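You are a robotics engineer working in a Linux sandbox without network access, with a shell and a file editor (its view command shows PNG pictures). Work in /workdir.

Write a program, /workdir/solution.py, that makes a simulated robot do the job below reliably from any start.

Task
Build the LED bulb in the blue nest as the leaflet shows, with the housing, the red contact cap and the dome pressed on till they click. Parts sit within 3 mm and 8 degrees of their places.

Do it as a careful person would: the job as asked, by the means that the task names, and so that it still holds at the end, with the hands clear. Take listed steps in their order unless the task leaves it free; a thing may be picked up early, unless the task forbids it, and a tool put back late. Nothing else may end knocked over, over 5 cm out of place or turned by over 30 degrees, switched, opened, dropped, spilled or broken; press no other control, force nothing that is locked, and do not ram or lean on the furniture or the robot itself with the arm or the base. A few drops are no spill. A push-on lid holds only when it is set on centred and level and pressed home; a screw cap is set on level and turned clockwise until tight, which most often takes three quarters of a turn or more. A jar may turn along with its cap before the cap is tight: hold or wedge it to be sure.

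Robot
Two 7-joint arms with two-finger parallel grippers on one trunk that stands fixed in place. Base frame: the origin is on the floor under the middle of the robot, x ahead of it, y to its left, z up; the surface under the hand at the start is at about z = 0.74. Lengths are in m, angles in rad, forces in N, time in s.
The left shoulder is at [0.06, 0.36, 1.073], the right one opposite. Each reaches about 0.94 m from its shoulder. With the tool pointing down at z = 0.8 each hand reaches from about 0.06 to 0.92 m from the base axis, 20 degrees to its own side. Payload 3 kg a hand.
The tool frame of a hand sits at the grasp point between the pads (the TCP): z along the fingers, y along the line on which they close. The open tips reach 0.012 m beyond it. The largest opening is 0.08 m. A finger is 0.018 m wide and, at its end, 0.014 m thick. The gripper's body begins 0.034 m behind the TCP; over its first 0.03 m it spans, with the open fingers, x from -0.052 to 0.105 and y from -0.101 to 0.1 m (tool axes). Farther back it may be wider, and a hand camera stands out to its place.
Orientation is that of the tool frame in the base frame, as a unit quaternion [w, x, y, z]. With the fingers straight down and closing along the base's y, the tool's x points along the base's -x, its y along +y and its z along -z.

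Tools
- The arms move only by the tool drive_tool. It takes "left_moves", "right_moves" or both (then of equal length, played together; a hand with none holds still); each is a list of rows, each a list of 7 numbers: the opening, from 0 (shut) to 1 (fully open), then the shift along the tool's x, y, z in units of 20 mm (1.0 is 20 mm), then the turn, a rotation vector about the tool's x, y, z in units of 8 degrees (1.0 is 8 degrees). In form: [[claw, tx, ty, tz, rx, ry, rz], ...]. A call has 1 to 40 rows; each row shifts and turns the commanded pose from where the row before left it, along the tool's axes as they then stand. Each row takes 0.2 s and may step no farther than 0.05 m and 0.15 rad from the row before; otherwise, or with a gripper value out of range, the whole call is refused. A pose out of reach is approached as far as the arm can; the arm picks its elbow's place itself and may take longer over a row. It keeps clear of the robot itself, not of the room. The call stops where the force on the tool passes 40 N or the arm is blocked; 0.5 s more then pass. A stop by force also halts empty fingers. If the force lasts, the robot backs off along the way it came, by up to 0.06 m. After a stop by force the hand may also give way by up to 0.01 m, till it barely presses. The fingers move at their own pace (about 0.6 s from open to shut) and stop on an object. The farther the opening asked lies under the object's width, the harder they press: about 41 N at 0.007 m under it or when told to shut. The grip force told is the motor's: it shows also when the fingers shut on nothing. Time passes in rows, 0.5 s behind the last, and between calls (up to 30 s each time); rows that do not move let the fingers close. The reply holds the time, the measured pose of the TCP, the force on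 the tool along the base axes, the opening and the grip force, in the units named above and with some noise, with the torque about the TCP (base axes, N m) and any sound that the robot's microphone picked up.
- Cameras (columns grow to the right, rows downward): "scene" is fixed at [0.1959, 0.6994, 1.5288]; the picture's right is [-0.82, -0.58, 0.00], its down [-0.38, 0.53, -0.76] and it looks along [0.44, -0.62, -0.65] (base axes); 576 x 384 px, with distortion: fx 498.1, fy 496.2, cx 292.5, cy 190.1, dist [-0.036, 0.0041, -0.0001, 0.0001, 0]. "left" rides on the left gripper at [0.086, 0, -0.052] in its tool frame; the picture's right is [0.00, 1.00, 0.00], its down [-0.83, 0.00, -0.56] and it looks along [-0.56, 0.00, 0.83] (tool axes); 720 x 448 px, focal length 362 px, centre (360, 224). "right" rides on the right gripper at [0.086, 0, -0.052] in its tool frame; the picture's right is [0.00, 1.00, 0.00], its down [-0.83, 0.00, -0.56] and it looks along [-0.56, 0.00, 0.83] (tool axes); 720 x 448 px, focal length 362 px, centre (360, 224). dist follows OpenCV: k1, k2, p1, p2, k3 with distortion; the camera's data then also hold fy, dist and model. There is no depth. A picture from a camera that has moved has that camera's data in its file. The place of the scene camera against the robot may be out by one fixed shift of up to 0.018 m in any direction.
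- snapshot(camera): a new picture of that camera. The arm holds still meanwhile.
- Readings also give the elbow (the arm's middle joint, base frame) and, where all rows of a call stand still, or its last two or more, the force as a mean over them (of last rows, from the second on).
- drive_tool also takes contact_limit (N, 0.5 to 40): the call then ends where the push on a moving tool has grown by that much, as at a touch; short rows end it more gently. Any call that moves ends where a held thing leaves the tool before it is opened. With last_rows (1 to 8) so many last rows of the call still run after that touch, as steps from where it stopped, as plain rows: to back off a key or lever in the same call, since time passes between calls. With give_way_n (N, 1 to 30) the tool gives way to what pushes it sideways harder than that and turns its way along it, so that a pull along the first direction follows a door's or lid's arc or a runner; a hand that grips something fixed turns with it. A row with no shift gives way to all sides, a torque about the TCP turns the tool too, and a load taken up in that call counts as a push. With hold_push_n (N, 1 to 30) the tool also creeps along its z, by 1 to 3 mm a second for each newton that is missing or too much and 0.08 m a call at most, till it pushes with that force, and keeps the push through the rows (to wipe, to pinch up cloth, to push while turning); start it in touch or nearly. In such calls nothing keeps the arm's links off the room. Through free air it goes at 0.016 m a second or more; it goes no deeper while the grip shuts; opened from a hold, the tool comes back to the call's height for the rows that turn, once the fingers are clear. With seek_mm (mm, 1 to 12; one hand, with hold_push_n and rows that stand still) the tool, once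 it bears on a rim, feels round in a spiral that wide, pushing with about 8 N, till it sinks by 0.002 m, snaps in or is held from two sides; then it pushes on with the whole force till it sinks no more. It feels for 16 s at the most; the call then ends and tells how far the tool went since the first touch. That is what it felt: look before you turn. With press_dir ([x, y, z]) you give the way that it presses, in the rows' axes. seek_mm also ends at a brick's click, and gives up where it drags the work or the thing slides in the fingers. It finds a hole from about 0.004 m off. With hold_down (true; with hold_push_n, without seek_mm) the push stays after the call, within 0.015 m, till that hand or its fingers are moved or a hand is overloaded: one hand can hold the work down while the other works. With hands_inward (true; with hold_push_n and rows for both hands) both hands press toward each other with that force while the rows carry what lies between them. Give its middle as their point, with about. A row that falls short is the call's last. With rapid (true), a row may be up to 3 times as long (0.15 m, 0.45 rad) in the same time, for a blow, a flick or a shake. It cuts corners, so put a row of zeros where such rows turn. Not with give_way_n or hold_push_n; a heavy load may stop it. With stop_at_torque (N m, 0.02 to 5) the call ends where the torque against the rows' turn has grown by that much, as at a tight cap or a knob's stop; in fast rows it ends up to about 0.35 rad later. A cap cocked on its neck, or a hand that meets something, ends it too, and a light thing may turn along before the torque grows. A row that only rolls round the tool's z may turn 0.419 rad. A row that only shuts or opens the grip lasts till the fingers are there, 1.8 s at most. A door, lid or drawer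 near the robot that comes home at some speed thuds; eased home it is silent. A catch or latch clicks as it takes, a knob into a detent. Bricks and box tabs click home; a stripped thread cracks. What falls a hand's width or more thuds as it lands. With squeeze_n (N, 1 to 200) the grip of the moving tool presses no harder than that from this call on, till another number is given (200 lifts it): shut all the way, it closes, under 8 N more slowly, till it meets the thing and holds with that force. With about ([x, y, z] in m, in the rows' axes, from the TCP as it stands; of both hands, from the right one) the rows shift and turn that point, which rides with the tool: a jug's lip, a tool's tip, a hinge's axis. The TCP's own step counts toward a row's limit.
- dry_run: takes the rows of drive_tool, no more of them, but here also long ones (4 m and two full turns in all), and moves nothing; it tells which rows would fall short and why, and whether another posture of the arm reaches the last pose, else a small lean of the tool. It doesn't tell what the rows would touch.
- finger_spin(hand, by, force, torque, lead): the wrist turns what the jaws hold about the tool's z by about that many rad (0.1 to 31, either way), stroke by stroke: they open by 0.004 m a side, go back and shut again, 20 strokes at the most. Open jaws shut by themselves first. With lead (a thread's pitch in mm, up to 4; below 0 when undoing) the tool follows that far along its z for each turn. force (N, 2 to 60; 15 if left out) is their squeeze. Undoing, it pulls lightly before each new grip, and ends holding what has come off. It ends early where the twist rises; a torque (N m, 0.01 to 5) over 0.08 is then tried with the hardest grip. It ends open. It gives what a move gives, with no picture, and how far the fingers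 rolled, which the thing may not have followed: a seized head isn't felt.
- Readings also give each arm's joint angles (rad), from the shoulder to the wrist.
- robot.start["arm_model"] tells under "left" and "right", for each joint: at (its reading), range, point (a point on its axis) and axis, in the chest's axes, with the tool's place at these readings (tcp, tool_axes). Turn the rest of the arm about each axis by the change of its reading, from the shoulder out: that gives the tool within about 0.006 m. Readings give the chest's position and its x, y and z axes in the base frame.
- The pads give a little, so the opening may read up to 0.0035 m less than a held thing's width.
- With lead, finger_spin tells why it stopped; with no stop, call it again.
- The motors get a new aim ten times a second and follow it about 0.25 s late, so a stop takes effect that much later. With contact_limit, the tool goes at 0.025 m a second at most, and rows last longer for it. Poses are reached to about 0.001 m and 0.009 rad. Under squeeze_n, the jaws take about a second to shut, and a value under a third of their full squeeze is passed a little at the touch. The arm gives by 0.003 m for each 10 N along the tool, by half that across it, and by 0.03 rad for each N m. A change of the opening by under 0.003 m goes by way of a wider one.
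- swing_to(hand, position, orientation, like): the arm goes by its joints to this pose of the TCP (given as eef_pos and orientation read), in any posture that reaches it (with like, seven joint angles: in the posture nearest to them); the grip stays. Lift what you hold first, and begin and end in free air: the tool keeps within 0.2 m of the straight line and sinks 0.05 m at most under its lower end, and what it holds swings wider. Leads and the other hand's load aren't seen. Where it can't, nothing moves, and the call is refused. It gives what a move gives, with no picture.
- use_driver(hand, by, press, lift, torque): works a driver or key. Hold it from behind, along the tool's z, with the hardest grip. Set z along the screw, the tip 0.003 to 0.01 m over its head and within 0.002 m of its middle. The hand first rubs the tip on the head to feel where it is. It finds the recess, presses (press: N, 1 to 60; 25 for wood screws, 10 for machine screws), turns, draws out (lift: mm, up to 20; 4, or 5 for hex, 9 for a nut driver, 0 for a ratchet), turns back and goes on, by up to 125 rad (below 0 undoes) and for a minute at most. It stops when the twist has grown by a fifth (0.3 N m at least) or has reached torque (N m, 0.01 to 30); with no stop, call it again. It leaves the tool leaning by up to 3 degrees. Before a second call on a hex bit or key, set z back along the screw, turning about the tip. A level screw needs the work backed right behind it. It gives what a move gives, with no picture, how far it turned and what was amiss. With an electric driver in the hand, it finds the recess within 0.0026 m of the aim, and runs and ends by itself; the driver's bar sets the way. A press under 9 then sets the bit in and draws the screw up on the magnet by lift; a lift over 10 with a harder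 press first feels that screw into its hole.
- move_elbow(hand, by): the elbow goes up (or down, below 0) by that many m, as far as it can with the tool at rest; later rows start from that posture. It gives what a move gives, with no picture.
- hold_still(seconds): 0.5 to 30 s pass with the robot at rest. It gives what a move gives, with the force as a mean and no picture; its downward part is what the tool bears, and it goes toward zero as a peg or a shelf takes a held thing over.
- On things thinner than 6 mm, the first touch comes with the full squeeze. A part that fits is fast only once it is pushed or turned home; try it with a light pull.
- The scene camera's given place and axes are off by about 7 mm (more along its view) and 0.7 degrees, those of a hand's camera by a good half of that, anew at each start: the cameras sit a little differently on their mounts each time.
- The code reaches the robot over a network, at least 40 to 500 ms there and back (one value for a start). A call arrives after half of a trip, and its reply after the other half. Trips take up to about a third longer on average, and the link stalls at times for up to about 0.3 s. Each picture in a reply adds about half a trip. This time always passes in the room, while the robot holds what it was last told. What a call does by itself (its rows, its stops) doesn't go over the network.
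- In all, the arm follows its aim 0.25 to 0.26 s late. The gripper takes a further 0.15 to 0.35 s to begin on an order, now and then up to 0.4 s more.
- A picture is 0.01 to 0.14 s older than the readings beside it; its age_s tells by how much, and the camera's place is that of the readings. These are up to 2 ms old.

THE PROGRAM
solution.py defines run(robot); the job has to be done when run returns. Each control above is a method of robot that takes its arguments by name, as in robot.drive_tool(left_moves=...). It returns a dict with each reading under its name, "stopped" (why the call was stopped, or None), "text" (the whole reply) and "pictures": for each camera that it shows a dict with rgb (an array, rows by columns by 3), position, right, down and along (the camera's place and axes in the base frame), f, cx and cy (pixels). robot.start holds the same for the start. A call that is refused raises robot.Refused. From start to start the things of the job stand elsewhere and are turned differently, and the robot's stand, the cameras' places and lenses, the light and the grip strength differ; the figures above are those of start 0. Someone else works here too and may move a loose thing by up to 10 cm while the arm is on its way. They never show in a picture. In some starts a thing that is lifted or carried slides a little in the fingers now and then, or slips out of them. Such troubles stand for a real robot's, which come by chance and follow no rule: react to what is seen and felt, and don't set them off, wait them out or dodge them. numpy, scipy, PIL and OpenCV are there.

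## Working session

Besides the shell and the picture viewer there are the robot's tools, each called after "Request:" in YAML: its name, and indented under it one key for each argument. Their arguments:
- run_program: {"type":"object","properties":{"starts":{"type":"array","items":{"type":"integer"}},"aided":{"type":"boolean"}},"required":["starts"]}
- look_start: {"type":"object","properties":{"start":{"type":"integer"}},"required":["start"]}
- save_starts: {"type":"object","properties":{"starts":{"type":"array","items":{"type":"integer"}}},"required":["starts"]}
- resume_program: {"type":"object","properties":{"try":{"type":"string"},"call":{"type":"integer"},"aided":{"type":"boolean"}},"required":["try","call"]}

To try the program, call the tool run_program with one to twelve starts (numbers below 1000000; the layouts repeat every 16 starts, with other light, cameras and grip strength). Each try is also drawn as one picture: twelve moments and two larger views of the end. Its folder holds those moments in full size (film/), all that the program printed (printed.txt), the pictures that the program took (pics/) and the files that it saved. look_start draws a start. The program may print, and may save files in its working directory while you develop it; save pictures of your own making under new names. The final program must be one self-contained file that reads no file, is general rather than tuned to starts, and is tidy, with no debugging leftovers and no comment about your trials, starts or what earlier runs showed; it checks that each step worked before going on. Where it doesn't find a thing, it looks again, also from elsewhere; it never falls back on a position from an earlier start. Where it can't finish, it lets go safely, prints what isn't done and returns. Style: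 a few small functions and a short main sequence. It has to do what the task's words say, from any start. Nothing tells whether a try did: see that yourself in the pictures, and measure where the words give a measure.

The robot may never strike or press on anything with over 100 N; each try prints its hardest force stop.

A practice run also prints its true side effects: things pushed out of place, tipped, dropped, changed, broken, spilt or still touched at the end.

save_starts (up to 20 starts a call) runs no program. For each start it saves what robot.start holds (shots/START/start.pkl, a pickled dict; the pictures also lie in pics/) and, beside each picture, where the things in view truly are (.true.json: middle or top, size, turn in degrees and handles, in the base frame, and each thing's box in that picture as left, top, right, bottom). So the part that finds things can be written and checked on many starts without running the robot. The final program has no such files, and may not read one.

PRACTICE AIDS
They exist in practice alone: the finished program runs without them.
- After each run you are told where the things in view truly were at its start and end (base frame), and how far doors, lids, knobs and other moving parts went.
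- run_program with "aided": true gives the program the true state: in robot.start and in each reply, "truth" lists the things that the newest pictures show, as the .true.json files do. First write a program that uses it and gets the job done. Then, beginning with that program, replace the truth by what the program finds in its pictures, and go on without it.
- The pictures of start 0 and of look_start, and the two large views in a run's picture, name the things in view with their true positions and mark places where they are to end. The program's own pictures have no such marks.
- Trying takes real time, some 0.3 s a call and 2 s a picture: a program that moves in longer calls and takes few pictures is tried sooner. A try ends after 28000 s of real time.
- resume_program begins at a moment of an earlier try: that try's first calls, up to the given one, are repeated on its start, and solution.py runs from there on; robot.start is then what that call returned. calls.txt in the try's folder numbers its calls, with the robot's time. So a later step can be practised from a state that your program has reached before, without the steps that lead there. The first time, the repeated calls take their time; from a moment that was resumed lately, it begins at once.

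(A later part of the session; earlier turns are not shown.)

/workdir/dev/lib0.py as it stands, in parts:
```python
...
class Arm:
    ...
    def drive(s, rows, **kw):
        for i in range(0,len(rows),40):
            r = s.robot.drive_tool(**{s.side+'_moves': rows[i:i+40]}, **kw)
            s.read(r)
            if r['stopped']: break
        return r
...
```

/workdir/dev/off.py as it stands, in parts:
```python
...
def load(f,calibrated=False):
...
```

Request:
run_program:
  starts: [0,1,3,4,5,10,12,14]
  aided: true

```text
start 0: the program ran to its end; ended at 575 s after 401 calls; force stops 0; side effects: none; picture: runs/014_start0/film.png
truly, at the start (base frame, m): screw shell middle [0.716, 0.197, 0.753], turned 103.0 degrees; driver middle [0.739, 0.478, 0.774], turned 54.0 degrees; heat sink middle [0.608, -0.116, 0.753], turned 177.0 degrees; diode board middle [0.661, -0.063, 0.759], turned -95.0 degrees; lamp housing middle [0.519, 0.163, 0.764], turned 130.0 degrees; contact cap middle [0.582, 0.075, 0.745], turned 51.0 degrees; opal dome middle [0.478, -0.244, 0.761], turned 114.0 degrees; drilled parts holder middle [0.64, 0.36, 0.749], turned -90.0 degrees; pegged parts holder middle [0.658, -0.093, 0.75], turned -95.0 degrees
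truly, at the end (base frame, m): screw shell middle [0.64, 0.149, 0.767], turned 90.0 degrees; driver middle [0.64, 0.149, 0.807], turned 17.0 degrees; heat sink middle [0.64, 0.149, 0.822], turned -131.0 degrees; diode board middle [0.64, 0.149, 0.831], turned -86.0 degrees; lamp housing middle [0.64, 0.149, 0.795], turned 129.0 degrees; contact cap middle [0.64, 0.149, 0.841], turned 0.0 degrees; opal dome middle [0.64, 0.149, 0.834], turned 172.0 degrees; drilled parts holder middle [0.64, 0.36, 0.749], turned -90.0 degrees

start 1: the program ran to its end; ended at 862 s after 341 calls; force stops 0; side effects: none; picture: runs/014_start1/film.png
truly, at the start (base frame, m): screw shell middle [0.537, -0.031, 0.752], turned 98.0 degrees; driver middle [0.6, -0.097, 0.774], turned -36.0 degrees; heat sink middle [0.462, 0.023, 0.748], turned 148.0 degrees; diode board middle [0.492, -0.174, 0.759], turned -93.0 degrees; lamp housing middle [0.452, 0.228, 0.764], turned 149.0 degrees; contact cap middle [0.693, -0.019, 0.745], turned 50.0 degrees; opal dome middle [0.634, -0.25, 0.761], turned 38.0 degrees; drilled parts holder middle [0.59, 0.21, 0.749], turned -90.0 degrees; pegged parts holder middle [0.49, -0.204, 0.75], turned -93.0 degrees; leaflet middle [0.837, 0.096, 0.873], turned -87.0 degrees
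truly, at the end (base frame, m): screw shell middle [0.59, 0.0, 0.767], turned 135.0 degrees; driver middle [0.59, 0.0, 0.807], turned -28.0 degrees; heat sink middle [0.442, 0.024, 0.748], turned 28.0 degrees; diode board middle [0.492, -0.174, 0.759], turned -93.0 degrees; lamp housing middle [0.59, 0.0, 0.795], turned 128.0 degrees; contact cap middle [0.421, 0.119, 0.745], turned 77.0 degrees; opal dome middle [0.634, -0.25, 0.761], turned 38.0 degrees; pegged parts holder middle [0.49, -0.204, 0.75], turned -93.0 degrees; drilled parts holder middle [0.59, 0.21, 0.749], turned -90.0 degrees
Trying again: the heat sink has slipped out of the fingers.
Trying again: there is no way to grip the heat sink.
Trying again: the heat sink is not where it was seen.
Trying again: there is no way to grip the heat sink.
Trying again: the heat sink does not go in.
Trying again: there is no way to grip the heat sink.
Trying again: the left hand does not get through.
Not done: heat sink, diode board, contact cap, dome not built in.

start 3: the program ran to its end; ended at 878 s after 448 calls; force stops 0; side effects: none; picture: runs/014_start3/film.png
truly, at the start (base frame, m): screw shell middle [0.694, 0.032, 0.753], turned -114.0 degrees; driver middle [0.749, 0.056, 0.774], turned 104.0 degrees; heat sink middle [0.619, -0.014, 0.754], turned 61.0 degrees; diode board middle [0.61, -0.214, 0.759], turned -81.0 degrees; lamp housing middle [0.763, -0.068, 0.764], turned -37.0 degrees; contact cap middle [0.686, -0.231, 0.745], turned -2.0 degrees; opal dome middle [0.675, -0.371, 0.765], turned 56.0 degrees; pegged parts holder middle [0.615, -0.244, 0.75], turned -81.0 degrees; drilled parts holder middle [0.64, 0.26, 0.749], turned -90.0 degrees; leaflet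 middle [0.925, 0.04, 0.873], turned -92.0 degrees
truly, at the end (base frame, m): screw shell middle [0.64, 0.05, 0.767], turned -112.0 degrees; driver middle [0.64, 0.05, 0.807], turned 98.0 degrees; heat sink middle [0.639, 0.05, 0.822], turned 53.0 degrees; diode board middle [0.64, 0.051, 0.831], turned -57.0 degrees; lamp housing middle [0.64, 0.05, 0.795], turned -25.0 degrees; contact cap middle [0.639, 0.051, 0.841], turned 20.0 degrees; opal dome middle [0.639, 0.051, 0.834], turned 121.0 degrees; pegged parts holder middle [0.615, -0.244, 0.75], turned -81.0 degrees; drilled parts holder middle [0.64, 0.26, 0.749], turned -90.0 degrees
Trying again: the heat sink is not where it was seen.

start 4: the program ran to its end; ended at 699 s after 423 calls; force stops 0; side effects: none; picture: runs/014_start4/film.png
truly, at the start (base frame, m): screw shell middle [0.586, 0.237, 0.753], turned -90.0 degrees; driver middle [0.624, 0.349, 0.774], turned -110.0 degrees; heat sink middle [0.615, -0.211, 0.748], turned -32.0 degrees; diode board middle [0.745, -0.137, 0.759], turned -90.0 degrees; lamp housing middle [0.855, 0.105, 0.764], turned -90.0 degrees; contact cap middle [0.668, 0.087, 0.745], turned -66.0 degrees; opal dome middle [0.768, -0.412, 0.761], turned 74.0 degrees; drilled parts holder middle [0.74, 0.26, 0.749], turned -90.0 degrees; pegged parts holder middle [0.745, -0.167, 0.75], turned -90.0 degrees
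truly, at the end (base frame, m): screw shell middle [0.74, 0.05, 0.767], turned -105.0 degrees; heat sink middle [0.74, 0.049, 0.822], turned -23.0 degrees; diode board middle [0.74, 0.05, 0.831], turned -111.0 degrees; lamp housing middle [0.74, 0.05, 0.795], turned -92.0 degrees; contact cap middle [0.74, 0.05, 0.841], turned -101.0 degrees; opal dome middle [0.74, 0.05, 0.834], turned 112.0 degrees
Trying again: the heat sink is not where it was seen.
Trying again: the diode board does not go in.

start 5: the program ran to its end; ended at 726 s after 363 calls; force stops 0; side effects: none; picture: runs/014_start5/film.png
truly, at the start (base frame, m): screw shell middle [0.579, 0.239, 0.753], turned 71.0 degrees; driver middle [0.748, 0.07, 0.774], turned -178.0 degrees; heat sink middle [0.742, 0.012, 0.748], turned 152.0 degrees; diode board middle [0.557, -0.106, 0.759], turned -79.0 degrees; lamp housing middle [0.487, 0.447, 0.764], turned -84.0 degrees; contact cap middle [0.596, 0.048, 0.749], turned -66.0 degrees; opal dome middle [0.729, -0.201, 0.761], turned 81.0 degrees; pegged parts holder middle [0.563, -0.135, 0.75], turned -79.0 degrees; drilled parts holder middle [0.64, 0.31, 0.749], turned -90.0 degrees
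truly, at the end (base frame, m): screw shell middle [0.64, 0.1, 0.767], turned 62.0 degrees; heat sink middle [0.64, 0.1, 0.822], turned 127.0 degrees; diode board middle [0.64, 0.101, 0.831], turned -72.0 degrees; lamp housing middle [0.64, 0.1, 0.795], turned -124.0 degrees; contact cap middle [0.64, 0.1, 0.841], turned -126.0 degrees; opal dome middle [0.64, 0.1, 0.834], turned 104.0 degrees; drilled parts holder middle [0.64, 0.31, 0.749], turned -90.0 degrees; pegged parts holder middle [0.563, -0.135, 0.75], turned -79.0 degrees
Trying again: the left hand does not get through.
Trying again: the left hand does not get through.
Trying again: the contact cap is not where it was seen.

start 10: the program ran to its end; ended at 1068 s after 497 calls; force stops 2, the hardest at 50 N; side effects: led board is still touched; led contact is still touched; picture: runs/014_start10/film.png
truly, at the start (base frame, m): screw shell middle [0.77, 0.161, 0.753], turned -46.0 degrees; driver middle [0.777, 0.113, 0.774], turned 56.0 degrees; heat sink middle [0.616, -0.109, 0.755], turned -142.0 degrees; diode board middle [0.594, -0.288, 0.759], turned -76.0 degrees; lamp housing middle [0.519, 0.122, 0.764], turned -10.0 degrees; contact cap middle [0.734, -0.282, 0.745], turned 27.0 degrees; opal dome middle [0.475, -0.377, 0.761], turned 82.0 degrees; pegged parts holder middle [0.601, -0.317, 0.75], turned -76.0 degrees; drilled parts holder middle [0.577, 0.124, 0.749], turned -69.0 degrees
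truly, at the end (base frame, m): screw shell middle [0.641, -0.051, 0.774], turned -30.0 degrees; driver middle [0.509, 0.007, 0.774], turned 44.0 degrees; heat sink middle [0.508, 0.007, 0.786], turned -170.0 degrees; diode board middle [0.507, 0.007, 0.795], turned -38.0 degrees; lamp housing middle [0.623, -0.039, 0.793], turned -2.0 degrees; contact cap middle [0.507, 0.007, 0.808], turned 55.0 degrees; drilled parts holder middle [0.577, 0.124, 0.749], turned -69.0 degrees; pegged parts holder middle [0.601, -0.317, 0.75], turned -76.0 degrees; leaflet middle [0.943, -0.023, 0.873], turned -97.0 degrees
Trying again: the driver does not go in.
Trying again: the heat sink is not where it was seen.
Trying again: the heat sink is not where it was seen.
Trying again: the right hand does not get through.
(persist(bench, action, part) for action in (make_way, fit) for part in STEPS):
               ~~~~~~~^^^^^^^^^^^^^^^^^^^^^
  File "solution.py", line 1007, in persist
    set_down(bench, arm)
    ~~~~~~~~^^^^^^^^^^^^
  File "solution.py", line 1072, in outer
    r = inner(*a, **k)
  File "solution.py", line 916, in set_down
    bench.travel(arm, shift(z=0.012) @ pose @ inv(arm.held))
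    ~~~~~~~~~~~~^^^^^^^^^^^^^^^^^^^^^^^^^^^^^^^^^^^^^^^^^^^^
  File "solution.py", line 710, in travel
    self.move(arm, goal)
    ~~~~~~~~~^^^^^^^^^^^
  File "solution.py", line 701, in move
    raise Trouble(f"the {arm.side} hand does not get through")
<run_path>.Trouble: the right hand does not get through

start 12: the program ran to its end; ended at 885 s after 424 calls; force stops 0; side effects: none; picture: runs/014_start12/film.png
truly, at the start (base frame, m): screw shell middle [0.661, -0.116, 0.753], turned -13.0 degrees; driver middle [0.626, -0.068, 0.774], turned -53.0 degrees; heat sink middle [0.847, -0.023, 0.748], turned 66.0 degrees; diode board middle [0.802, -0.293, 0.759], turned -72.0 degrees; lamp housing middle [0.597, 0.23, 0.764], turned -158.0 degrees; contact cap middle [0.745, -0.004, 0.755], turned -62.0 degrees; opal dome middle [0.631, -0.179, 0.761], turned 92.0 degrees; drilled parts holder middle [0.74, 0.16, 0.749], turned -90.0 degrees
truly, at the end (base frame, m): screw shell middle [0.582, 0.038, 0.753], turned 30.0 degrees; driver middle [0.626, -0.068, 0.774], turned -53.0 degrees; heat sink middle [0.847, -0.023, 0.748], turned 66.0 degrees; diode board middle [0.802, -0.293, 0.759], turned -72.0 degrees; lamp housing middle [0.597, 0.23, 0.764], turned -158.0 degrees; contact cap middle [0.498, 0.0, 0.745], turned -77.0 degrees; opal dome middle [0.631, -0.179, 0.761], turned 92.0 degrees; drilled parts holder middle [0.74, 0.16, 0.749], turned -90.0 degrees
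Trying again: there is no way to grip the heat sink.
Trying again: there is no way to grip the heat sink.
Trying again: the contact cap is not where it was seen.
Trying again: the contact cap is not where it was seen.
Trying again: the screw shell does not go in.
Trying again: there is no way to grip the screw shell.
Trying again: the left hand does not get through.
Trying again: the left hand does not get through.
Trying again: the left hand does not get through.
Trying again: the left hand does not get through.
Trying again: the left hand does not get through.
Not done: screw shell, housing, driver, heat sink, diode board, contact cap, dome not built in.
Traceback (most recent call last):
  File "solution.py", line 1100, in run
    try: (globals().get('dev_run') or plain_run)(Spy(robot))
         ~~~~~~~~~~~~~~~~~~~~~~~~~~~~~~~~~~~~~~~^^^^^^^^^^^^
  File "solution.py", line 1016, in run
    bench.park()
    ~~~~~~~~~~^^
  File "solution.py", line 706, in park
    self.move(arm, arm.parking)
    ~~~~~~~~~^^^^^^^^^^^^^^^^^^
  File "solution.py", line 701, in move
    raise Trouble(f"the {arm.side} hand does not get through")
<run_path>.Trouble: the left hand does not get through

start 14: the program ran to its end; ended at 582 s after 278 calls; force stops 0; side effects: none; picture: runs/014_start14/film.png
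truly, at the start (base frame, m): screw shell middle [0.697, 0.209, 0.753], turned 24.0 degrees; driver middle [0.656, 0.105, 0.774], turned -43.0 degrees; heat sink middle [0.686, -0.069, 0.748], turned 6.0 degrees; diode board middle [0.506, -0.265, 0.759], turned -82.0 degrees; lamp housing middle [0.494, 0.18, 0.764], turned -121.0 degrees; contact cap middle [0.628, -0.408, 0.745], turned -105.0 degrees; opal dome middle [0.473, -0.168, 0.767], turned 34.0 degrees; pegged parts holder middle [0.51, -0.295, 0.75], turned -82.0 degrees; drilled parts holder middle [0.59, 0.11, 0.749], turned -90.0 degrees; leaflet middle [0.888, -0.05, 0.873], turned -89.0 degrees
truly, at the end (base frame, m): screw shell middle [0.59, -0.1, 0.767], turned -18.0 degrees; driver middle [0.59, -0.1, 0.807], turned -76.0 degrees; heat sink middle [0.59, -0.1, 0.822], turned -30.0 degrees; lamp housing middle [0.59, -0.1, 0.795], turned -136.0 degrees; opal dome middle [0.59, -0.1, 0.834], turned 50.0 degrees; pegged parts holder middle [0.51, -0.295, 0.75], turned -82.0 degrees; drilled parts holder middle [0.59, 0.11, 0.749], turned -90.0 degrees
Trying again: the driver does not go in.
```

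```bash
cd /workdir && cat > dev/show.sh <<'EOF'
#!/bin/bash
# show.sh run from to [all]
f=runs/$1/log.txt
awk -v a=${2:-0} -v b=${3:-9999} '$1>=a && $1<=b' $f | if [ -n "$4" ]; then cat; else grep -v '\.view\|\.drive.* w [0-9.]* $\|cpu \| built \|confirmed [a-z ]*$\|check_hold$\|plan_grasp\|hemmed_in\|  pick \|examine'; fi | sed -E 's/^ *([0-9]+) +[0-9.]+ +/\1 /; s/ +/ /g; s/\[ /[/g; s/ \]/]/g; s/.contact_limit.: //; s/ \((left|right) hand\)://; s/true tilt/tt/; s/\.drive/./' | cut -c1-190
EOF
chmod +x dev/show.sh; dev/show.sh 014_start1 0 9999 | tail -n +10 | grep -v 'age 0$' | head -90
```

```text
45 YES
45 pick contact cap
49 contact cap at [692.7 -19.2 747.4] tilt 3.3 ERR [-0.3 -0.2 2.4] tt 0 age 0 match [0.91]
50 cost 0.1 right yaw 25 skew -0 roll -2 gap 8 direct True
53 contact cap at [693. -19.3 747.] tilt 2.3 ERR [0. -0.3 2.] tt 0 age 0 match [0.88, 0.87]
56 held [0.5 -0. 13.6] axis [-0.1 0.2] contact cap at [693.2 -19.6 747.] tilt 2.3 ERR [0.2 -0.6 2.] tt 0 age 3
56 set_down
58 . r 14 {3} [421.1 119.3 754.4] F [0.4 -0.2 0.5] w 16.7 stopped in row 14 TOUCH
60 fit screw shell
66 screw shell at [536.7 -31.3 753.7] tilt 47.0 ERR [-0.3 -0.3 1.7] tt 46 age 0 match [0.86, 0.9]
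67 cost 6.4 right yaw 0 skew 20 roll 0 gap 8 direct True
70 screw shell at [536.8 -31.3 753.2] tilt 46.7 ERR [-0.2 -0.3 1.2] tt 46 age 0 match [0.82, 0.89, 0.84]
73 held [-8. 0.1 32.5] axis [19.7 -0.2] screw shell at [536.8 -30.7 753.2] tilt 46.7 ERR [-0.2 0.3 1.2] tt 46 age 3
73 insert
78 . r 17 {6} [593.5 2.2 788.] F [0.6 0.5 -0.4] w 25.3 stopped in row 16 TOUCH
80 check_stack screw shell
86 fit housing
90 housing at [452.5 227.9 764.1] tilt 0.0 ERR [0.5 -0.1 0.1] tt 0 age 0 match [0.84]
91 cost 0.0 left yaw -13 skew 0 roll 0 gap 8 direct True
94 housing at [452.7 227.7 764.1] tilt 0.0 ERR [0.7 -0.3 0.1] tt 0 age 0 match [0.79, 0.82]
97 held [0.3 0.1 40.9] axis [-0.3 -0.2] housing at [452.7 227.7 764.1] tilt 0.0 ERR [0.7 -0.3 0.1] tt 0 age 3
97 insert
102 . l 17 {6} [591. -0.7 811.8] F [-0.1 -0.9 1.3] w 52.2 stopped in row 17 TOUCH heard: snap
104 check_stack housing
110 fit driver
114 driver at [599.2 -96.3 776.9] tilt 1.3 ERR [-0.8 0.7 2.9] tt 0 age 0 match [0.83]
115 cost 0.1 right yaw 24 skew -0 roll -1 gap 8 direct True
118 driver at [600.9 -96.8 774.] tilt 0.0 ERR [0.9 0.2 0.] tt 0 age 0 match [0.81, 0.74]
121 held [-0.2 0.1 60.7] axis [0. -0.1] driver at [600.9 -96.9 774.] tilt 0.0 ERR [0.9 0.1 0.] tt 0 age 3
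121 insert
126 . r 25 {6} [590. 0.8 833.7] F [-0.3 1.4 1.3] w 7.7 stopped in row 25 TOUCH
128 check_stack driver
134 fit heat sink
138 heat sink at [463.4 23.4 748.5] tilt 0.0 ERR [1.4 0.4 0.5] tt 0 age 0 match [0.91]
139 cost 2.0 left yaw -41 skew 0 roll 0 gap 8 direct True
142 heat sink at [462.6 23.3 749.8] tilt 0.1 ERR [0.6 0.3 1.8] tt 0 age 0 match [0.9, 0.9]
145 held [-0.3 0.1 22.1] axis [-0. -0.3] heat sink at [462.7 23.5 749.8] tilt 0.1 ERR [0.7 0.5 1.8] tt 0 age 3
145 insert
146 . l 16 [584.2 1.1 881.8] F [-0.7 -1.7 0.1] w 0.0 stopped in row 16 the held thing left the tool; the commanded pose is now the measured one
146 TROUBLE the heat sink has slipped out of the fingers
146 survey
171 fit heat sink
178 heat sink at [500.3 29.5 749.1] tilt 179.9 ERR [0.3 -0.5 1.1] tt 180 age 0 match [0.76, 0.78]
178 TROUBLE there is no way to grip the heat sink
178 survey
203 fit heat sink
209 TROUBLE the heat sink is not where it was seen
209 survey
235 fit heat sink
242 heat sink at [500.3 29.6 749.] tilt 179.9 ERR [0.3 -0.4 1.] tt 180 age 0 match [0.78, 0.78]
242 TROUBLE there is no way to grip the heat sink
242 survey
267 fit heat sink
271 heat sink at [501.2 29.8 750.8] tilt 0.6 ERR [1.2 -0.2 2.8] tt 180 age 0 match [0.71]
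272 cost 2.0 left yaw -35 skew -0 roll 0 gap 8 direct True
275 heat sink at [500.4 29.6 752.2] tilt 0.3 ERR [0.4 -0.4 4.2] tt 180 age 0 match [0.68, 0.66]
278 held [0.1 0.1 21.3] axis [0.1 -0.4] heat sink at [500.8 30.2 752.2] tilt 0.3 ERR [0.8 0.2 4.2] tt 180 age 3
278 insert
285 . l 32 {6} [589.5 -1.6 837.] F [-0.4 0.4 0.2] w 42.7 stopped in row 29 TOUCH
291 . l 32 {6} [589.8 -1.2 836.9] F [0.1 0.2 0.4] w 42.7 stopped in row 29 TOUCH
296 . l 32 {6} [589.8 -1.8 836.9] F [0.6 1.5 0.9] w 42.7 stopped in row 29 TOUCH
297 TROUBLE the heat sink does not go in
297 set_down
299 . l 14 {3} [442.5 23.4 765.1] F [-0.7 0. -0.2] w 42.7 stopped in row 11 TOUCH
301 survey
326 fit heat sink
333 heat sink at [441.8 24.4 749.] tilt 179.8 ERR [-0.2 0.4 1.] tt 180 age 0 match [0.75, 0.77]
333 TROUBLE there is no way to grip the heat sink
333 survey
340 TROUBLE the left hand does not get through
```

```bash
cd /workdir && dev/show.sh 014_start10 0 9999 | grep -v 'age 0$' | grep -v '^[0-9]* insert\|^[0-9]* check_stack' | head -100 | cut -c1-170
```

```text
0 survey
26 calibrate
45 nest [640.6 -50.1 740.5] [4. -1.1 2.6] [-3.8 -0.4 -3.6]
45 fit screw shell
48 screw shell at [769.5 161.2 754.6] tilt 0.2 ERR [-0.5 0.2 1.6] tt 0 age 0 match [0.85]
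49 cost 1.3 left yaw -49 skew -0 roll 0 gap 8 direct True
52 screw shell at [770.5 161.2 754.4] tilt 0.4 ERR [0.5 0.2 1.4] tt 0 age 0 match [0.63, 0.86]
55 held [0.4 0. 30.7] axis [0.1 -0.] screw shell at [770.3 161. 754.4] tilt 0.4 ERR [0.3 -0. 1.4] tt 0 age 3
62 . l 17 {6} [640.5 -50.7 786.] F [-0.7 0.1 -0.4] w 25.2 stopped in row 16 TOUCH
70 fit housing
73 housing at [520.7 122.2 764.1] tilt 0.0 ERR [1.7 0.2 0.1] tt 0 age 0 match [0.81]
74 cost 1.0 left yaw -31 skew -0 roll 0 gap 8 direct True
77 housing at [519.7 122. 765.4] tilt 0.5 ERR [0.7 -0. 1.4] tt 0 age 0 match [0.82, 0.73]
80 held [0.1 0. 41.5] axis [-0. -0.] housing at [519.2 121.1 765.4] tilt 0.5 ERR [0.2 -0.9 1.4] tt 0 age 3
86 . l 17 {6} [640.2 -50. 814.] F [0. 0.6 0.] w 51.8 stopped in row 16 TOUCH heard: snap
94 fit driver
97 driver at [775.3 112.5 777.9] tilt 1.2 ERR [-1.7 -0.5 3.9] tt 0 age 0 match [0.83]
98 cost 1.1 left yaw -11 skew -0 roll 1 gap 8 direct True
101 driver at [776.5 112.9 776.1] tilt 0.4 ERR [-0.5 -0.1 2.1] tt 0 age 0 match [0.81, 0.82]
104 held [-0.1 -0. 61.8] axis [0.1 0.] driver at [776.5 112.8 776.1] tilt 0.4 ERR [-0.5 -0.2 2.1] tt 0 age 3
111 . l 25 {6} [640.5 -50. 837.1] F [0. -0.5 1.2] w 7.2 stopped in row 24 TOUCH
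116 . l 25 {6} [640.7 -49.7 836.9] F [1.2 0. 0.4] w 7.2 stopped in row 23 TOUCH
121 . l 25 {6} [640.7 -50.1 837.] F [0. 0.2 -0.3] w 7.1 stopped in row 24 TOUCH
122 TROUBLE the driver does not go in
122 set_down
124 . l 14 {3} [494.9 -0.1 803.8] F [0.4 -0.6 -0.1] w 7.1 stopped in row 13 TOUCH
126 survey
151 fit driver
155 driver at [494. 0.6 777.1] tilt 1.0 ERR [-1. 0.6 3.1] tt 0 age 0 match [0.82]
156 .dry right hand would fall short: row 2, 3, 4, 5, 6, 7 (row 2: the arm would meet the other arm; short by 0.01 m and 0.0 rad; no clear posture reaches the last pose f
157 .dry right hand would fall short: row 3, 4, 5, 6, 7 (row 3: the arm would meet the other arm; short by 0.101 m and 0.07 rad; no clear posture reaches the last pose fr
158 .dry right hand would fall short: row 3, 4, 5, 6, 7 (row 3: the arm would meet the other arm; short by 0.137 m and 0.122 rad; no clear posture reaches the last pose f
159 .dry right hand would fall short: row 3, 4, 5, 6, 7 (row 3: the arm would meet the other arm; short by 0.134 m and 0.175 rad; no clear posture reaches the last pose f
160 .dry right hand would fall short: row 3, 4, 5, 6, 7, 8 (row 3: the arm would meet the other arm; short by 0.104 m and 0.157 rad; no clear posture reaches the last pos
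161 .dry right hand would fall short: row 2, 3, 4, 5, 6, 7, 8 (row 2: the arm would meet the other arm; short by 0.004 m and 0.0 rad; no clear posture reaches the last po
162 .dry right hand would fall short: row 3, 4, 5, 6, 7, 8 (row 3: the arm would meet the other arm; short by 0.106 m and 0.209 rad; no clear posture reaches the last pos
163 cost 1.1 left yaw -36 skew -0 roll 1 gap 8 direct True
166 driver at [495.1 0.6 775.8] tilt 0.5 ERR [0.1 0.6 1.8] tt 0 age 0 match [0.81, 0.76]
169 held [0. -0.2 60.7] axis [0.3 0.1] driver at [495.1 0.6 775.8] tilt 0.5 ERR [0.1 0.6 1.8] tt 0 age 3
174 . l 25 {6} [641. -49.9 835.5] F [-0.7 -0.1 1.1] w 7.4 stopped in row 24 TOUCH
182 fit heat sink
189 TROUBLE the heat sink is not where it was seen
189 survey
215 fit heat sink
221 TROUBLE the heat sink is not where it was seen
221 survey
247 fit heat sink
253 heat sink at [616. -109.2 756.3] tilt 21.8 ERR [0. -0.2 1.3] tt 21 age 0 match [0.87, 0.83]
254 cost 3.2 right yaw 75 skew -0 roll 6 gap 8 direct True
257 heat sink at [616.1 -109.2 756.2] tilt 21.7 ERR [0.1 -0.2 1.2] tt 21 age 0 match [0.87, 0.83, 0.84]
260 held [0.2 -0. 21.1] axis [0. 0.] heat sink at [615.8 -109.1 756.2] tilt 21.7 ERR [-0.2 -0.1 1.2] tt 21 age 3
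267 . r 32 {6} [641.1 -49.4 834.6] F [1. 0.2 1.6] w 42.5 stopped in row 31 TOUCH
275 fit diode board
278 diode board at [594.5 -288.3 759.5] tilt 0.0 ERR [0.5 -0.3 0.5] tt 0 age 0 match [0.84]
279 cost 0.0 right yaw 5 skew 0 roll -0 gap 8 direct True
282 diode board at [594.5 -288.1 759.5] tilt 0.0 ERR [0.5 -0.1 0.5] tt 0 age 0 match [0.83, 0.81]
285 held [-0.3 -0. 15.] axis [0. 0.] diode board at [594.5 -288. 759.5] tilt 0.0 ERR [0.5 0. 0.5] tt 0 age 3
291 . r 12 {6} [640.3 -49.5 841.7] F [0.5 1.1 1.] w 18.3 stopped in row 12 TOUCH
299 fit contact cap
305 contact cap at [734.4 -282.2 746.4] tilt 1.7 ERR [0.4 -0.2 1.4] tt 0 age 0 match [0.85, 0.95]
306 cost 0.0 right yaw 9 skew -0 roll 0 gap 8 direct True
309 contact cap at [734.4 -282.2 746.8] tilt 1.3 ERR [0.4 -0.2 1.8] tt 0 age 0 match [0.8, 0.97, 0.98]
312 held [-0.4 0. 13.2] axis [-0.1 -0.1] contact cap at [734.4 -282. 746.8] tilt 1.3 ERR [0.4 0. 1.8] tt 0 age 3
312 set_down
314 . r 14 {3} [496. -1.8 754.4] F [0. 0.9 0.1] w 17.0 stopped in row 14 TOUCH
316 survey
342 fit contact cap
345 contact cap at [496.8 -1.7 745.5] tilt 0.0 ERR [0.8 0.3 0.5] tt 0 age 0 match [0.91]
346 cost 0.0 right yaw 38 skew -0 roll -0 gap 8 direct True
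349 contact cap at [496.1 -1.8 746.5] tilt 1.3 ERR [0.1 0.2 1.5] tt 0 age 0 match [0.93, 0.89]
352 held [0.1 -0. 13.2] axis [-0.1 0.] contact cap at [495.9 -1.5 746.5] tilt 1.3 ERR [-0.1 0.5 1.5] tt 0 age 3
352 set_down
354 . r 13 {3} [495.7 -1.3 753.5] F [0. -0.3 0.8] w 16.6 stopped in row 13 TOUCH
356 survey
382 fit contact cap
385 contact cap at [495.3 -0.7 745.5] tilt 0.0 ERR [0.3 -0.7 0.5] tt 0 age 0 match [0.9]
386 cost 0.0 right yaw 45 skew -0 roll -0 gap 8 direct True
389 contact cap at [494.5 -0.8 747.] tilt 1.6 ERR [-0.5 -0.8 2.] tt 0 age 0 match [0.93, 0.9]
392 held [-0.7 -0. 13.1] axis [0.1 0.2] contact cap at [495.1 -1.3 747.1] tilt 1.6 ERR [0.1 -1.3 2.1] tt 0 age 3
392 set_down
394 . r 13 {3} [495. -1.7 753.4] F [0.4 0.7 0.5] w 16.5 stopped in row 13 TOUCH
396 survey
422 fit contact cap
425 contact cap at [496.9 -1.2 745.5] tilt 0.0 ERR [0.9 -0.2 0.5] tt 0 age 0 match [0.9]
426 cost 0.0 right yaw 37 skew -0 roll -0 gap 8 direct True
429 contact cap at [496. -1.2 746.8] tilt 1.3 ERR [0. -0.2 1.8] tt 0 age 0 match [0.92, 0.91]
432 held [0.7 -0. 13.] axis [-0.1 0.1] contact cap at [496.4 -1.8 746.8] tilt 1.3 ERR [0.4 -0.8 1.8] tt 0 age 3
432 set_down
434 . r 14 {3} [496.6 -0.4 753.6] F [0.1 0.3 0.5] w 16.7 stopped in row 14 TOUCH
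436 survey
462 fit contact cap
465 contact cap at [496.5 -0.8 745.5] tilt 0.0 ERR [0.5 0.2 0.5] tt 0 age 0 match [0.9]
466 cost 0.0 right yaw 40 skew -0 roll -0 gap 8 direct True
469 contact cap at [495.7 -0.9 747.] tilt 1.2 ERR [-0.3 0.1 2.] tt 0 age 0 match [0.94, 0.89]
472 held [-0.2 0. 13.8] axis [-0. -0.2] contact cap at [495.3 -0.4 747.] tilt 1.2 ERR [-0.7 0.6 2.] tt 0 age 3
477 . r 14 {6} [640. -50.2 850.4] F [-0.5 -0.5 1.5] w 16.8 stopped in row 13 TOUCH heard: snap
485 fit contact cap
488 contact cap at [640. -49.5 842.7] tilt 1.5 ERR [-0. -0.5 1.7] tt 0 age 0 match [0.9]
489 cost 1.1 right yaw 18 skew 0 roll 0 gap 8 direct True
492 contact cap at [640.1 -49.5 842.5] tilt 0.5 ERR [0.1 -0.5 1.5] tt 0 age 0 match [0.88, 0.87]
```

```bash
cd /workdir && dev/show.sh 014_start12 45 9999 | grep -v 'age 0$' | grep -v '^[0-9]* insert\|^[0-9]* check_stack' | head -60 | cut -c1-170; grep -B2 -h 'does not get through' runs/014_start{1,5,12}/log.txt | grep drive | cut -c1-200
```

```text
45 nest [740.9 -49.2 740.2] [-3.2 0.3 -3.6] [1.8 1.3 8.4]
45 survey
70 YES
70 pick heat sink
73 heat sink at [848. -22.7 748.5] tilt 0.0 ERR [1. 0.3 0.5] tt 0 age 0 match [0.88]
74 .dry right hand would fall short: row 4, 5, 6, 7, 8 (row 4: the arm is stretched; short by 0.003 m and 0.367 rad; another posture of the arm reaches the last pose)
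75 .dry right hand would fall short: row 4, 5, 6, 7 (row 4: the arm is stretched; short by 0.003 m and 0.384 rad; another posture of the arm reaches the last pose)
76 .dry right hand would fall short: row 3, 4, 5, 6, 7 (row 3: the arm is stretched; short by 0.003 m and 0.227 rad; another posture of the arm reaches the last pose)
77 .dry right hand would fall short: row 4, 5, 6, 7, 8 (row 4: the arm is stretched; short by 0.003 m and 0.349 rad; another posture of the arm reaches the last pose)
78 .dry right hand would fall short: row 4, 5, 6, 7 (row 4: the arm is stretched; short by 0.003 m and 0.244 rad; another posture of the arm reaches the last pose)
79 .dry right hand would fall short: row 4, 5, 6, 7 (row 4: the arm is stretched; short by 0.003 m and 0.384 rad; another posture of the arm reaches the last pose)
80 .dry right hand would fall short: row 3, 4, 5, 6, 7 (row 3: the arm is stretched; short by 0.002 m and 0.227 rad; another posture of the arm reaches the last pose)
81 .dry right hand would fall short: row 4, 5, 6, 7 (row 4: the arm is stretched; short by 0.003 m and 0.244 rad; another posture of the arm reaches the last pose)
82 .dry right hand would fall short: row 4, 5, 6, 7, 8 (row 4: the arm is stretched; short by 0.003 m and 0.367 rad; another posture of the arm reaches the last pose)
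83 .dry right hand would fall short: row 4, 5, 6, 7 (row 4: the arm is stretched; short by 0.003 m and 0.384 rad; another posture of the arm reaches the last pose)
84 .dry right hand would fall short: row 3, 4, 5, 6, 7 (row 3: the arm is stretched; short by 0.003 m and 0.227 rad; another posture of the arm reaches the last pose)
85 .dry right hand would fall short: row 4, 5, 6, 7, 8 (row 4: the arm is stretched; short by 0.003 m and 0.349 rad; another posture of the arm reaches the last pose)
86 .dry left hand would fall short: row 6, 7, 8, 9, 10, 11, 12, 13 (row 6: the arm would meet the other arm; short by 0.064 m and 0.314 rad; no clear posture reaches the 
87 .dry right hand would fall short: row 4, 5, 6, 7 (row 4: the arm is stretched; short by 0.003 m and 0.244 rad; another posture of the arm reaches the last pose)
88 .dry right hand would fall short: row 4, 5, 6, 7 (row 4: the arm is stretched; short by 0.003 m and 0.384 rad; another posture of the arm reaches the last pose)
89 .dry right hand would fall short: row 3, 4, 5, 6, 7 (row 3: the arm is stretched; short by 0.002 m and 0.227 rad; another posture of the arm reaches the last pose)
90 .dry left hand would fall short: row 6, 7, 8, 9, 10, 11, 12, 13 (row 6: the arm would meet the other arm; short by 0.064 m and 0.314 rad; no clear posture reaches the 
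91 .dry right hand would fall short: row 4, 5, 6, 7 (row 4: the arm is stretched; short by 0.003 m and 0.244 rad; another posture of the arm reaches the last pose)
92 .dry left hand would fall short: row 6, 7, 8, 9, 10, 11, 12, 13 (row 6: the arm would meet the other arm; short by 0.064 m and 0.314 rad; no clear posture reaches the 
93 .dry left hand would fall short: row 6, 7, 8, 9, 10, 11, 12, 13 (row 6: the arm would meet the other arm; short by 0.064 m and 0.314 rad; no clear posture reaches the 
94 .dry left hand would fall short: row 6, 7, 8, 9, 10, 11, 12, 13, 14, 15 (row 6: the arm would meet the other arm; short by 0.011 m and 0.052 rad; no clear posture reac
95 .dry left hand would fall short: row 6, 7, 8, 9, 10, 11, 12, 13, 14, 15 (row 6: the arm would meet the other arm; short by 0.011 m and 0.052 rad; no clear posture reac
95 TROUBLE there is no way to grip the heat sink
95 survey
121 YES
121 pick heat sink
124 heat sink at [848.4 -22.7 748.5] tilt 0.0 ERR [1.4 0.3 0.5] tt 0 age 0 match [0.87]
125 .dry right hand would fall short: row 4, 5, 6, 7, 8 (row 4: the arm is stretched; short by 0.004 m and 0.384 rad; another posture of the arm reaches the last pose)
126 .dry right hand would fall short: row 4, 5, 6, 7 (row 4: the arm is stretched; short by 0.003 m and 0.419 rad; another posture of the arm reaches the last pose)
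127 .dry right hand would fall short: row 3, 4, 5, 6, 7, 8 (row 3: the arm is stretched; short by 0.003 m and 0.122 rad; another posture of the arm reaches the last pose)
128 .dry right hand would fall short: row 4, 5, 6, 7, 8 (row 4: the arm is stretched; short by 0.003 m and 0.384 rad; another posture of the arm reaches the last pose)
129 .dry right hand would fall short: row 4, 5, 6, 7 (row 4: the arm is stretched; short by 0.003 m and 0.314 rad; another posture of the arm reaches the last pose)
130 .dry right hand would fall short: row 4, 5, 6, 7 (row 4: the arm is stretched; short by 0.003 m and 0.419 rad; another posture of the arm reaches the last pose)
131 .dry right hand would fall short: row 3, 4, 5, 6, 7, 8 (row 3: the arm is stretched; short by 0.003 m and 0.122 rad; another posture of the arm reaches the last pose)
132 .dry right hand would fall short: row 4, 5, 6, 7 (row 4: the arm is stretched; short by 0.002 m and 0.314 rad; another posture of the arm reaches the last pose)
133 .dry right hand would fall short: row 4, 5, 6, 7, 8 (row 4: the arm is stretched; short by 0.004 m and 0.384 rad; another posture of the arm reaches the last pose)
134 .dry right hand would fall short: row 4, 5, 6, 7 (row 4: the arm is stretched; short by 0.003 m and 0.419 rad; another posture of the arm reaches the last pose)
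135 .dry right hand would fall short: row 3, 4, 5, 6, 7, 8 (row 3: the arm is stretched; short by 0.003 m and 0.122 rad; another posture of the arm reaches the last pose)
136 .dry left hand would fall short: row 6, 7, 8, 9, 10, 11, 12, 13 (row 6: the arm would meet the other arm; short by 0.05 m and 0.244 rad; no clear posture reaches the 
137 .dry right hand would fall short: row 4, 5, 6, 7, 8 (row 4: the arm is stretched; short by 0.003 m and 0.384 rad; another posture of the arm reaches the last pose)
138 .dry right hand would fall short: row 4, 5, 6, 7 (row 4: the arm is stretched; short by 0.003 m and 0.314 rad; another posture of the arm reaches the last pose)
139 .dry right hand would fall short: row 4, 5, 6, 7 (row 4: the arm is stretched; short by 0.003 m and 0.419 rad; another posture of the arm reaches the last pose)
140 .dry right hand would fall short: row 3, 4, 5, 6, 7, 8 (row 3: the arm is stretched; short by 0.003 m and 0.122 rad; another posture of the arm reaches the last pose)
141 .dry left hand would fall short: row 6, 7, 8, 9, 10, 11, 12, 13 (row 6: the arm would meet the other arm; short by 0.048 m and 0.227 rad; no clear posture reaches the
142 .dry right hand would fall short: row 4, 5, 6, 7 (row 4: the arm is stretched; short by 0.002 m and 0.314 rad; another posture of the arm reaches the last pose)
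143 .dry left hand would fall short: row 7, 8, 9, 10, 11, 12, 13, 14, 15 (row 7: the arm would meet the other arm; short by 0.061 m and 0.332 rad; no clear posture reache
144 .dry left hand would fall short: row 6, 7, 8, 9, 10, 11, 12, 13 (row 6: the arm would meet the other arm; short by 0.05 m and 0.244 rad; no clear posture reaches the 
145 .dry left hand would fall short: row 7, 8, 9, 10, 11, 12, 13, 14, 15 (row 7: the arm would meet the other arm; short by 0.06 m and 0.332 rad; no clear posture reaches
146 .dry left hand would fall short: row 6, 7, 8, 9, 10, 11, 12, 13 (row 6: the arm would meet the other arm; short by 0.048 m and 0.227 rad; no clear posture reaches the
147 .dry left hand would fall short: row 7, 8, 9, 10, 11, 12, 13, 14, 15 (row 7: the arm would meet the other arm; short by 0.061 m and 0.332 rad; no clear posture reache
148 .dry left hand would fall short: row 7, 8, 9, 10, 11, 12, 13, 14, 15 (row 7: the arm would meet the other arm; short by 0.06 m and 0.332 rad; no clear posture reaches
148 TROUBLE there is no way to grip the heat sink
148 survey
174 survey
200 YES
 340  858.8  .drive l 7  [ 723.2  161.2 1021.1] F [0.  1.1 0.7] w 59.7 
 160  313.7    .drive r 11  [ 420.2 -379.8 1040.7] F [ 1.2  0.5 -0.4] w 80.2 
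 161  316.5    .drive l 10  [455.1  68.  826.7] F [0.3 0.  0.3] w 60.1 
 162  319.3  .drive l 11  [ 469.9  419.7 1021.7] F [-0.5  0.3  0.8] w 60.1 
 395  836.0  .drive l 11  [ 428.6  337.5 1036. ] F [-0.5  0.7 -0.4] w 79.8 stopped in row 10 (left hand): the arm was blocked; the commanded pose is now the measured one
 402  847.7  .drive l 7  [ 724.7  165.3 1020.5] F [ 0.1  0.4 -0.2] w 79.8 
 415  868.5  .drive l 11  [ 438.5  319.7 1034.5] F [-0.4  0.9  0.1] w 79.8 stopped in row 10 (left hand): the arm was blocked; the commanded pose is now the measured one
 416  869.9  .drive l 9  [ 438.1  320.8 1034.4] F [ 0.4  0.  -0.2] w 79.8 stopped in row 3 (left hand): the arm was blocked; the commanded pose is now the measured one
 423  881.4  .drive l 7  [ 723.8  163.5 1021.3] F [ 0.2  0.9 -0.8] w 79.8 
```

View /workdir/runs/014_start12/film.png

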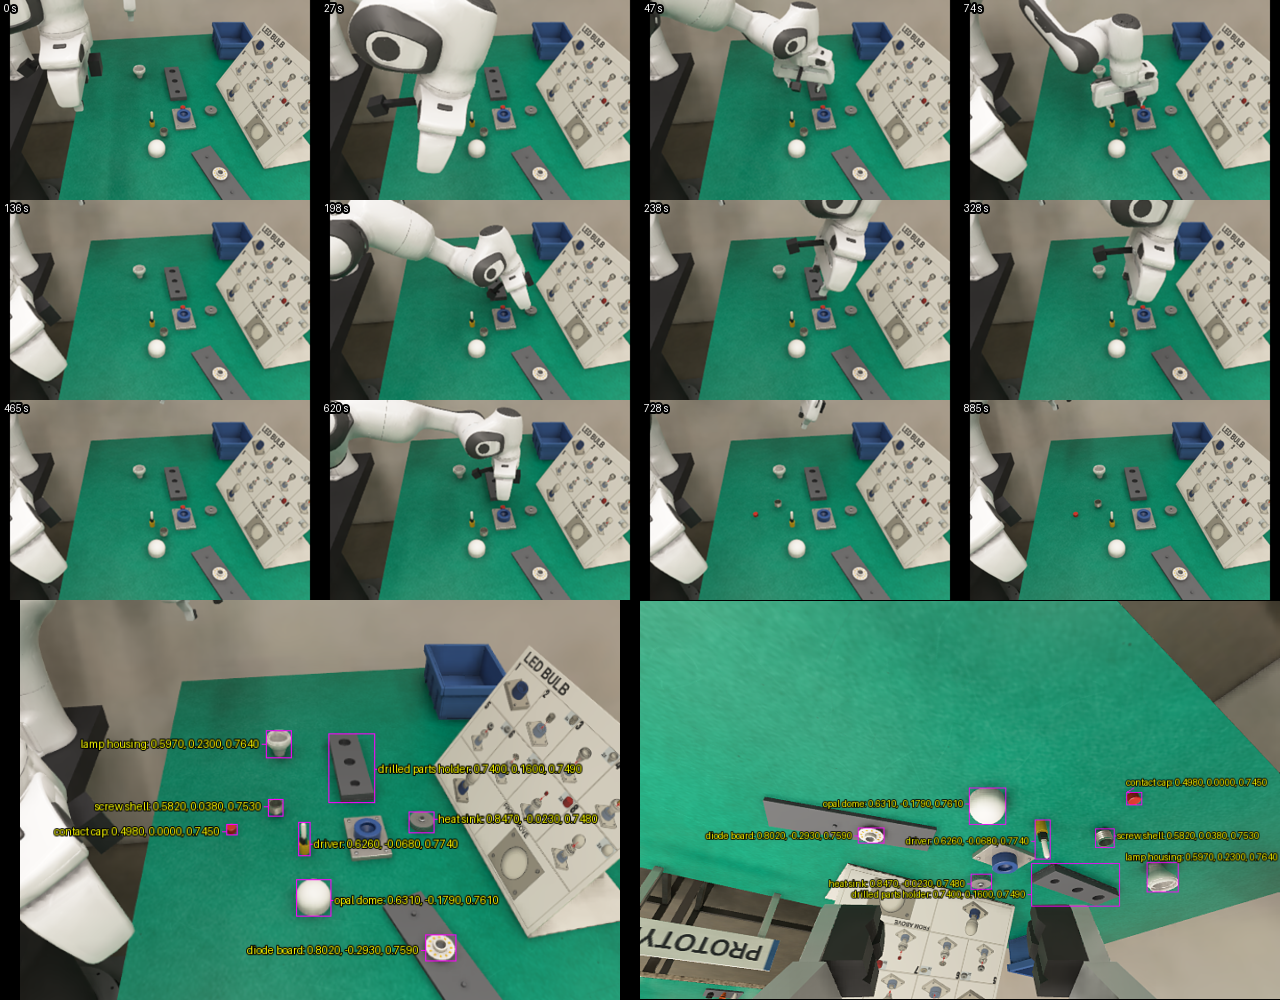

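```bash
cd /workdir && dev/show.sh 014_start12 200 9999 | grep -v 'age 0$' | grep -v '^[0-9]* insert\|^[0-9]* check_stack' | awk '/\.dry/{if(n++>3)next}1' | head -60 | cut -c1-200; dev/show.sh 014_start12 385 396 all; python - <<'EOF'
import pickle,numpy as np
np.set_printoptions(precision=3,suppress=True)
s=pickle.load(open('shots/1/start.pkl','rb')); m=s['arm_model']['left']
print({k:v for k,v in m.items()}); print([k for k in s])
EOF
```

```text
200 YES
200 pick contact cap
203 contact cap at [746.1 -4. 755.5] tilt 0.0 ERR [1.1 0. 0.5] tt 0 age 0 match [0.94]
204 cost 2.5 right yaw 54 skew -0 roll -0 gap 8 direct True
207 TROUBLE the contact cap is not where it was seen
207 survey
233 YES
233 pick contact cap
236 contact cap at [746.1 -3.9 755.5] tilt 0.0 ERR [1.1 0.1 0.5] tt 0 age 0 match [0.93]
237 cost 2.7 right yaw 65 skew -0 roll -0 gap 8 direct True
240 TROUBLE the contact cap is not where it was seen
240 survey
266 YES
266 pick contact cap
269 contact cap at [745.9 -3.7 755.5] tilt 0.0 ERR [0.9 0.3 0.5] tt 0 age 0 match [0.91]
270 cost 2.5 right yaw 55 skew -0 roll -0 gap 8 direct True
273 contact cap at [744.4 -3.6 757.] tilt 0.6 ERR [-0.6 0.4 2.] tt 0 age 0 match [0.56, 0.86]
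276 held [-0.5 -0. 14.] axis [-0. 0.1] contact cap at [744.1 -3.4 757.] tilt 0.6 ERR [-0.9 0.6 2.] tt 0 age 3
276 set_down
278 . r 13 {3} [498.3 -0.6 755.4] F [-0.7 0.2 0.7] w 16.9 stopped in row 13 TOUCH
280 fit screw shell
283 screw shell at [662.7 -115.2 753.] tilt 0.0 ERR [1.7 0.8 0.] tt 0 age 0 match [0.96]
284 cost 0.4 right yaw -9 skew 0 roll -0 gap 8 direct True
287 screw shell at [662.7 -115.1 753.] tilt 0.0 ERR [1.7 0.9 0.] tt 0 age 0 match [0.95, 0.94]
290 held [0.8 -0.2 31.1] axis [0.1 0.4] screw shell at [662.7 -115.5 753.] tilt 0.0 ERR [1.7 0.5 -0.] tt 0 age 3
295 . r 17 {6} [740.3 -49.8 793.1] F [2.2 -0.1 1.2] w 25.3 stopped in row 11 TOUCH
300 . r 17 {6} [740. -49.6 793.4] F [1.6 0.1 0.8] w 25.3 stopped in row 11 TOUCH
307 . r 17 {6} [740.7 -49.7 792.8] F [2.7 0.1 1.7] w 25.3 stopped in row 11 TOUCH
308 TROUBLE the screw shell does not go in
308 set_down
312 survey
338 fit screw shell
342 screw shell at [582.3 39.2 753.] tilt 0.0 ERR [0.3 1.2 0.] tt 0 age 0 match [0.97]
343 .dry right hand would fall short: row 3, 4, 5, 6, 7 (row 3: the arm would meet the other arm; short by 0.099 m and 0.052 rad; no clear posture reaches the last pose from here; it does wi
344 .dry right hand would fall short: row 3, 4, 5, 6, 7 (row 3: the arm would meet the other arm; short by 0.098 m and 0.087 rad; no clear posture reaches the last pose from here; it does wi
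345 .dry right hand would fall short: row 3, 4, 5, 6, 7 (row 3: the arm would meet the other arm; short by 0.1 m and 0.087 rad; no clear posture reaches the last pose from here; it does with
346 .dry right hand would fall short: row 3, 4, 5, 6, 7, 8 (row 3: the arm would meet the other arm; short by 0.098 m and 0.122 rad; no clear posture reaches the last pose from here; it does
382 TROUBLE there is no way to grip the screw shell
382 survey
395 . l 11 [428.6 337.5 1036.] F [-0.5 0.7 -0.4] w 79.8 stopped in row 10 the arm was blocked; the commanded pose is now the measured one
395 TROUBLE the left hand does not get through
395 survey
402 TROUBLE the left hand does not get through
402 survey
415 . l 11 [438.5 319.7 1034.5] F [-0.4 0.9 0.1] w 79.8 stopped in row 10 the arm was blocked; the commanded pose is now the measured one
415 TROUBLE the left hand does not get through
415 survey
416 . l 9 [438.1 320.8 1034.4] F [0.4 0. -0.2] w 79.8 stopped in row 3 the arm was blocked; the commanded pose is now the measured one
416 TROUBLE the left hand does not get through
416 survey
423 TROUBLE the left hand does not get through
424 . l 11 [472.7 333.1 1037.] F [0.4 -0.8 1.2] w 79.8 stopped in row 10 the arm was blocked; the commanded pose is now the measured one
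424 Traceback (most recent call last):
385 .view 84
386 . l 7 [683.9 439.3 1019.6] F [-0.8 0.3 0.] w 79.8 
388 .view 85
389 . l 7 [664.5 210.3 1021.5] F [-0.1 -0.1 0.5] w 79.8 
391 .view 86
392 . l 7 [461.5 181. 1023.] F [-0.3 -0.7 1.1] w 79.8 
394 .view 87
395 . l 11 [428.6 337.5 1036.] F [-0.5 0.7 -0.4] w 79.8 stopped in row 10 the arm was blocked; the commanded pose is now the measured one
395 TROUBLE the left hand does not get through
395 survey
396 . l 9 [522.9 359.9 1021.2] F [0.6 0.7 -0.1] w 79.8 
{'at': [0.14451, 0.09913, 0.08029, 1.9162, -0.00873, 1.12661, 0.22811], 'range': [[-2.86234, 2.86234], [-1.72788, 1.72788], [-2.86234, 2.86234], [0.10472, 3.03687], [-2.86234, 2.86234], [-0.57596, 3.12414], [-3.64774, 2.07694]], 'point': [[0.06, 0.36, 0.0], [0.06, 0.36, 0.0], [0.091, 0.3555, 0.3144], [0.171, 0.3372, 0.3063], [0.5434, 0.2514, 0.2158], [0.5434, 0.2514, 0.2158], [0.6291, 0.2315, 0.1088]], 'axis': [[0.0, 0.0, -1.0], [0.1439, 0.9896, 0.0], [-0.098, 0.0143, -0.9951], [0.2225, 0.9749, -0.0079], [-0.8795, 0.2042, 0.4298], [0.2261, 0.9741, 0.0], [0.0, 0.0, 1.0]], 'slides': [False, False, False, False, False, False, False], 'tcp': [0.6291, 0.2315, 0.0088], 'tool_axes': [[-1.0, 0.0001, 0.0], [0.0001, 1.0, 0.0], [0.0, 0.0, -1.0]]}
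['stopped', 'text', 'clock', 'left_eef_pos', 'left_orientation', 'left_force', 'left_wrist_torque', 'left_grip_width', 'left_finger_force', 'left_joint angles', 'left_elbow', 'right_eef_pos', 'right_orientation', 'right_force', 'right_wrist_torque', 'right_grip_width', 'right_finger_force', 'right_joint angles', 'right_elbow', 'chest position', 'chest axes', 'pictures', 'arm_model']
```

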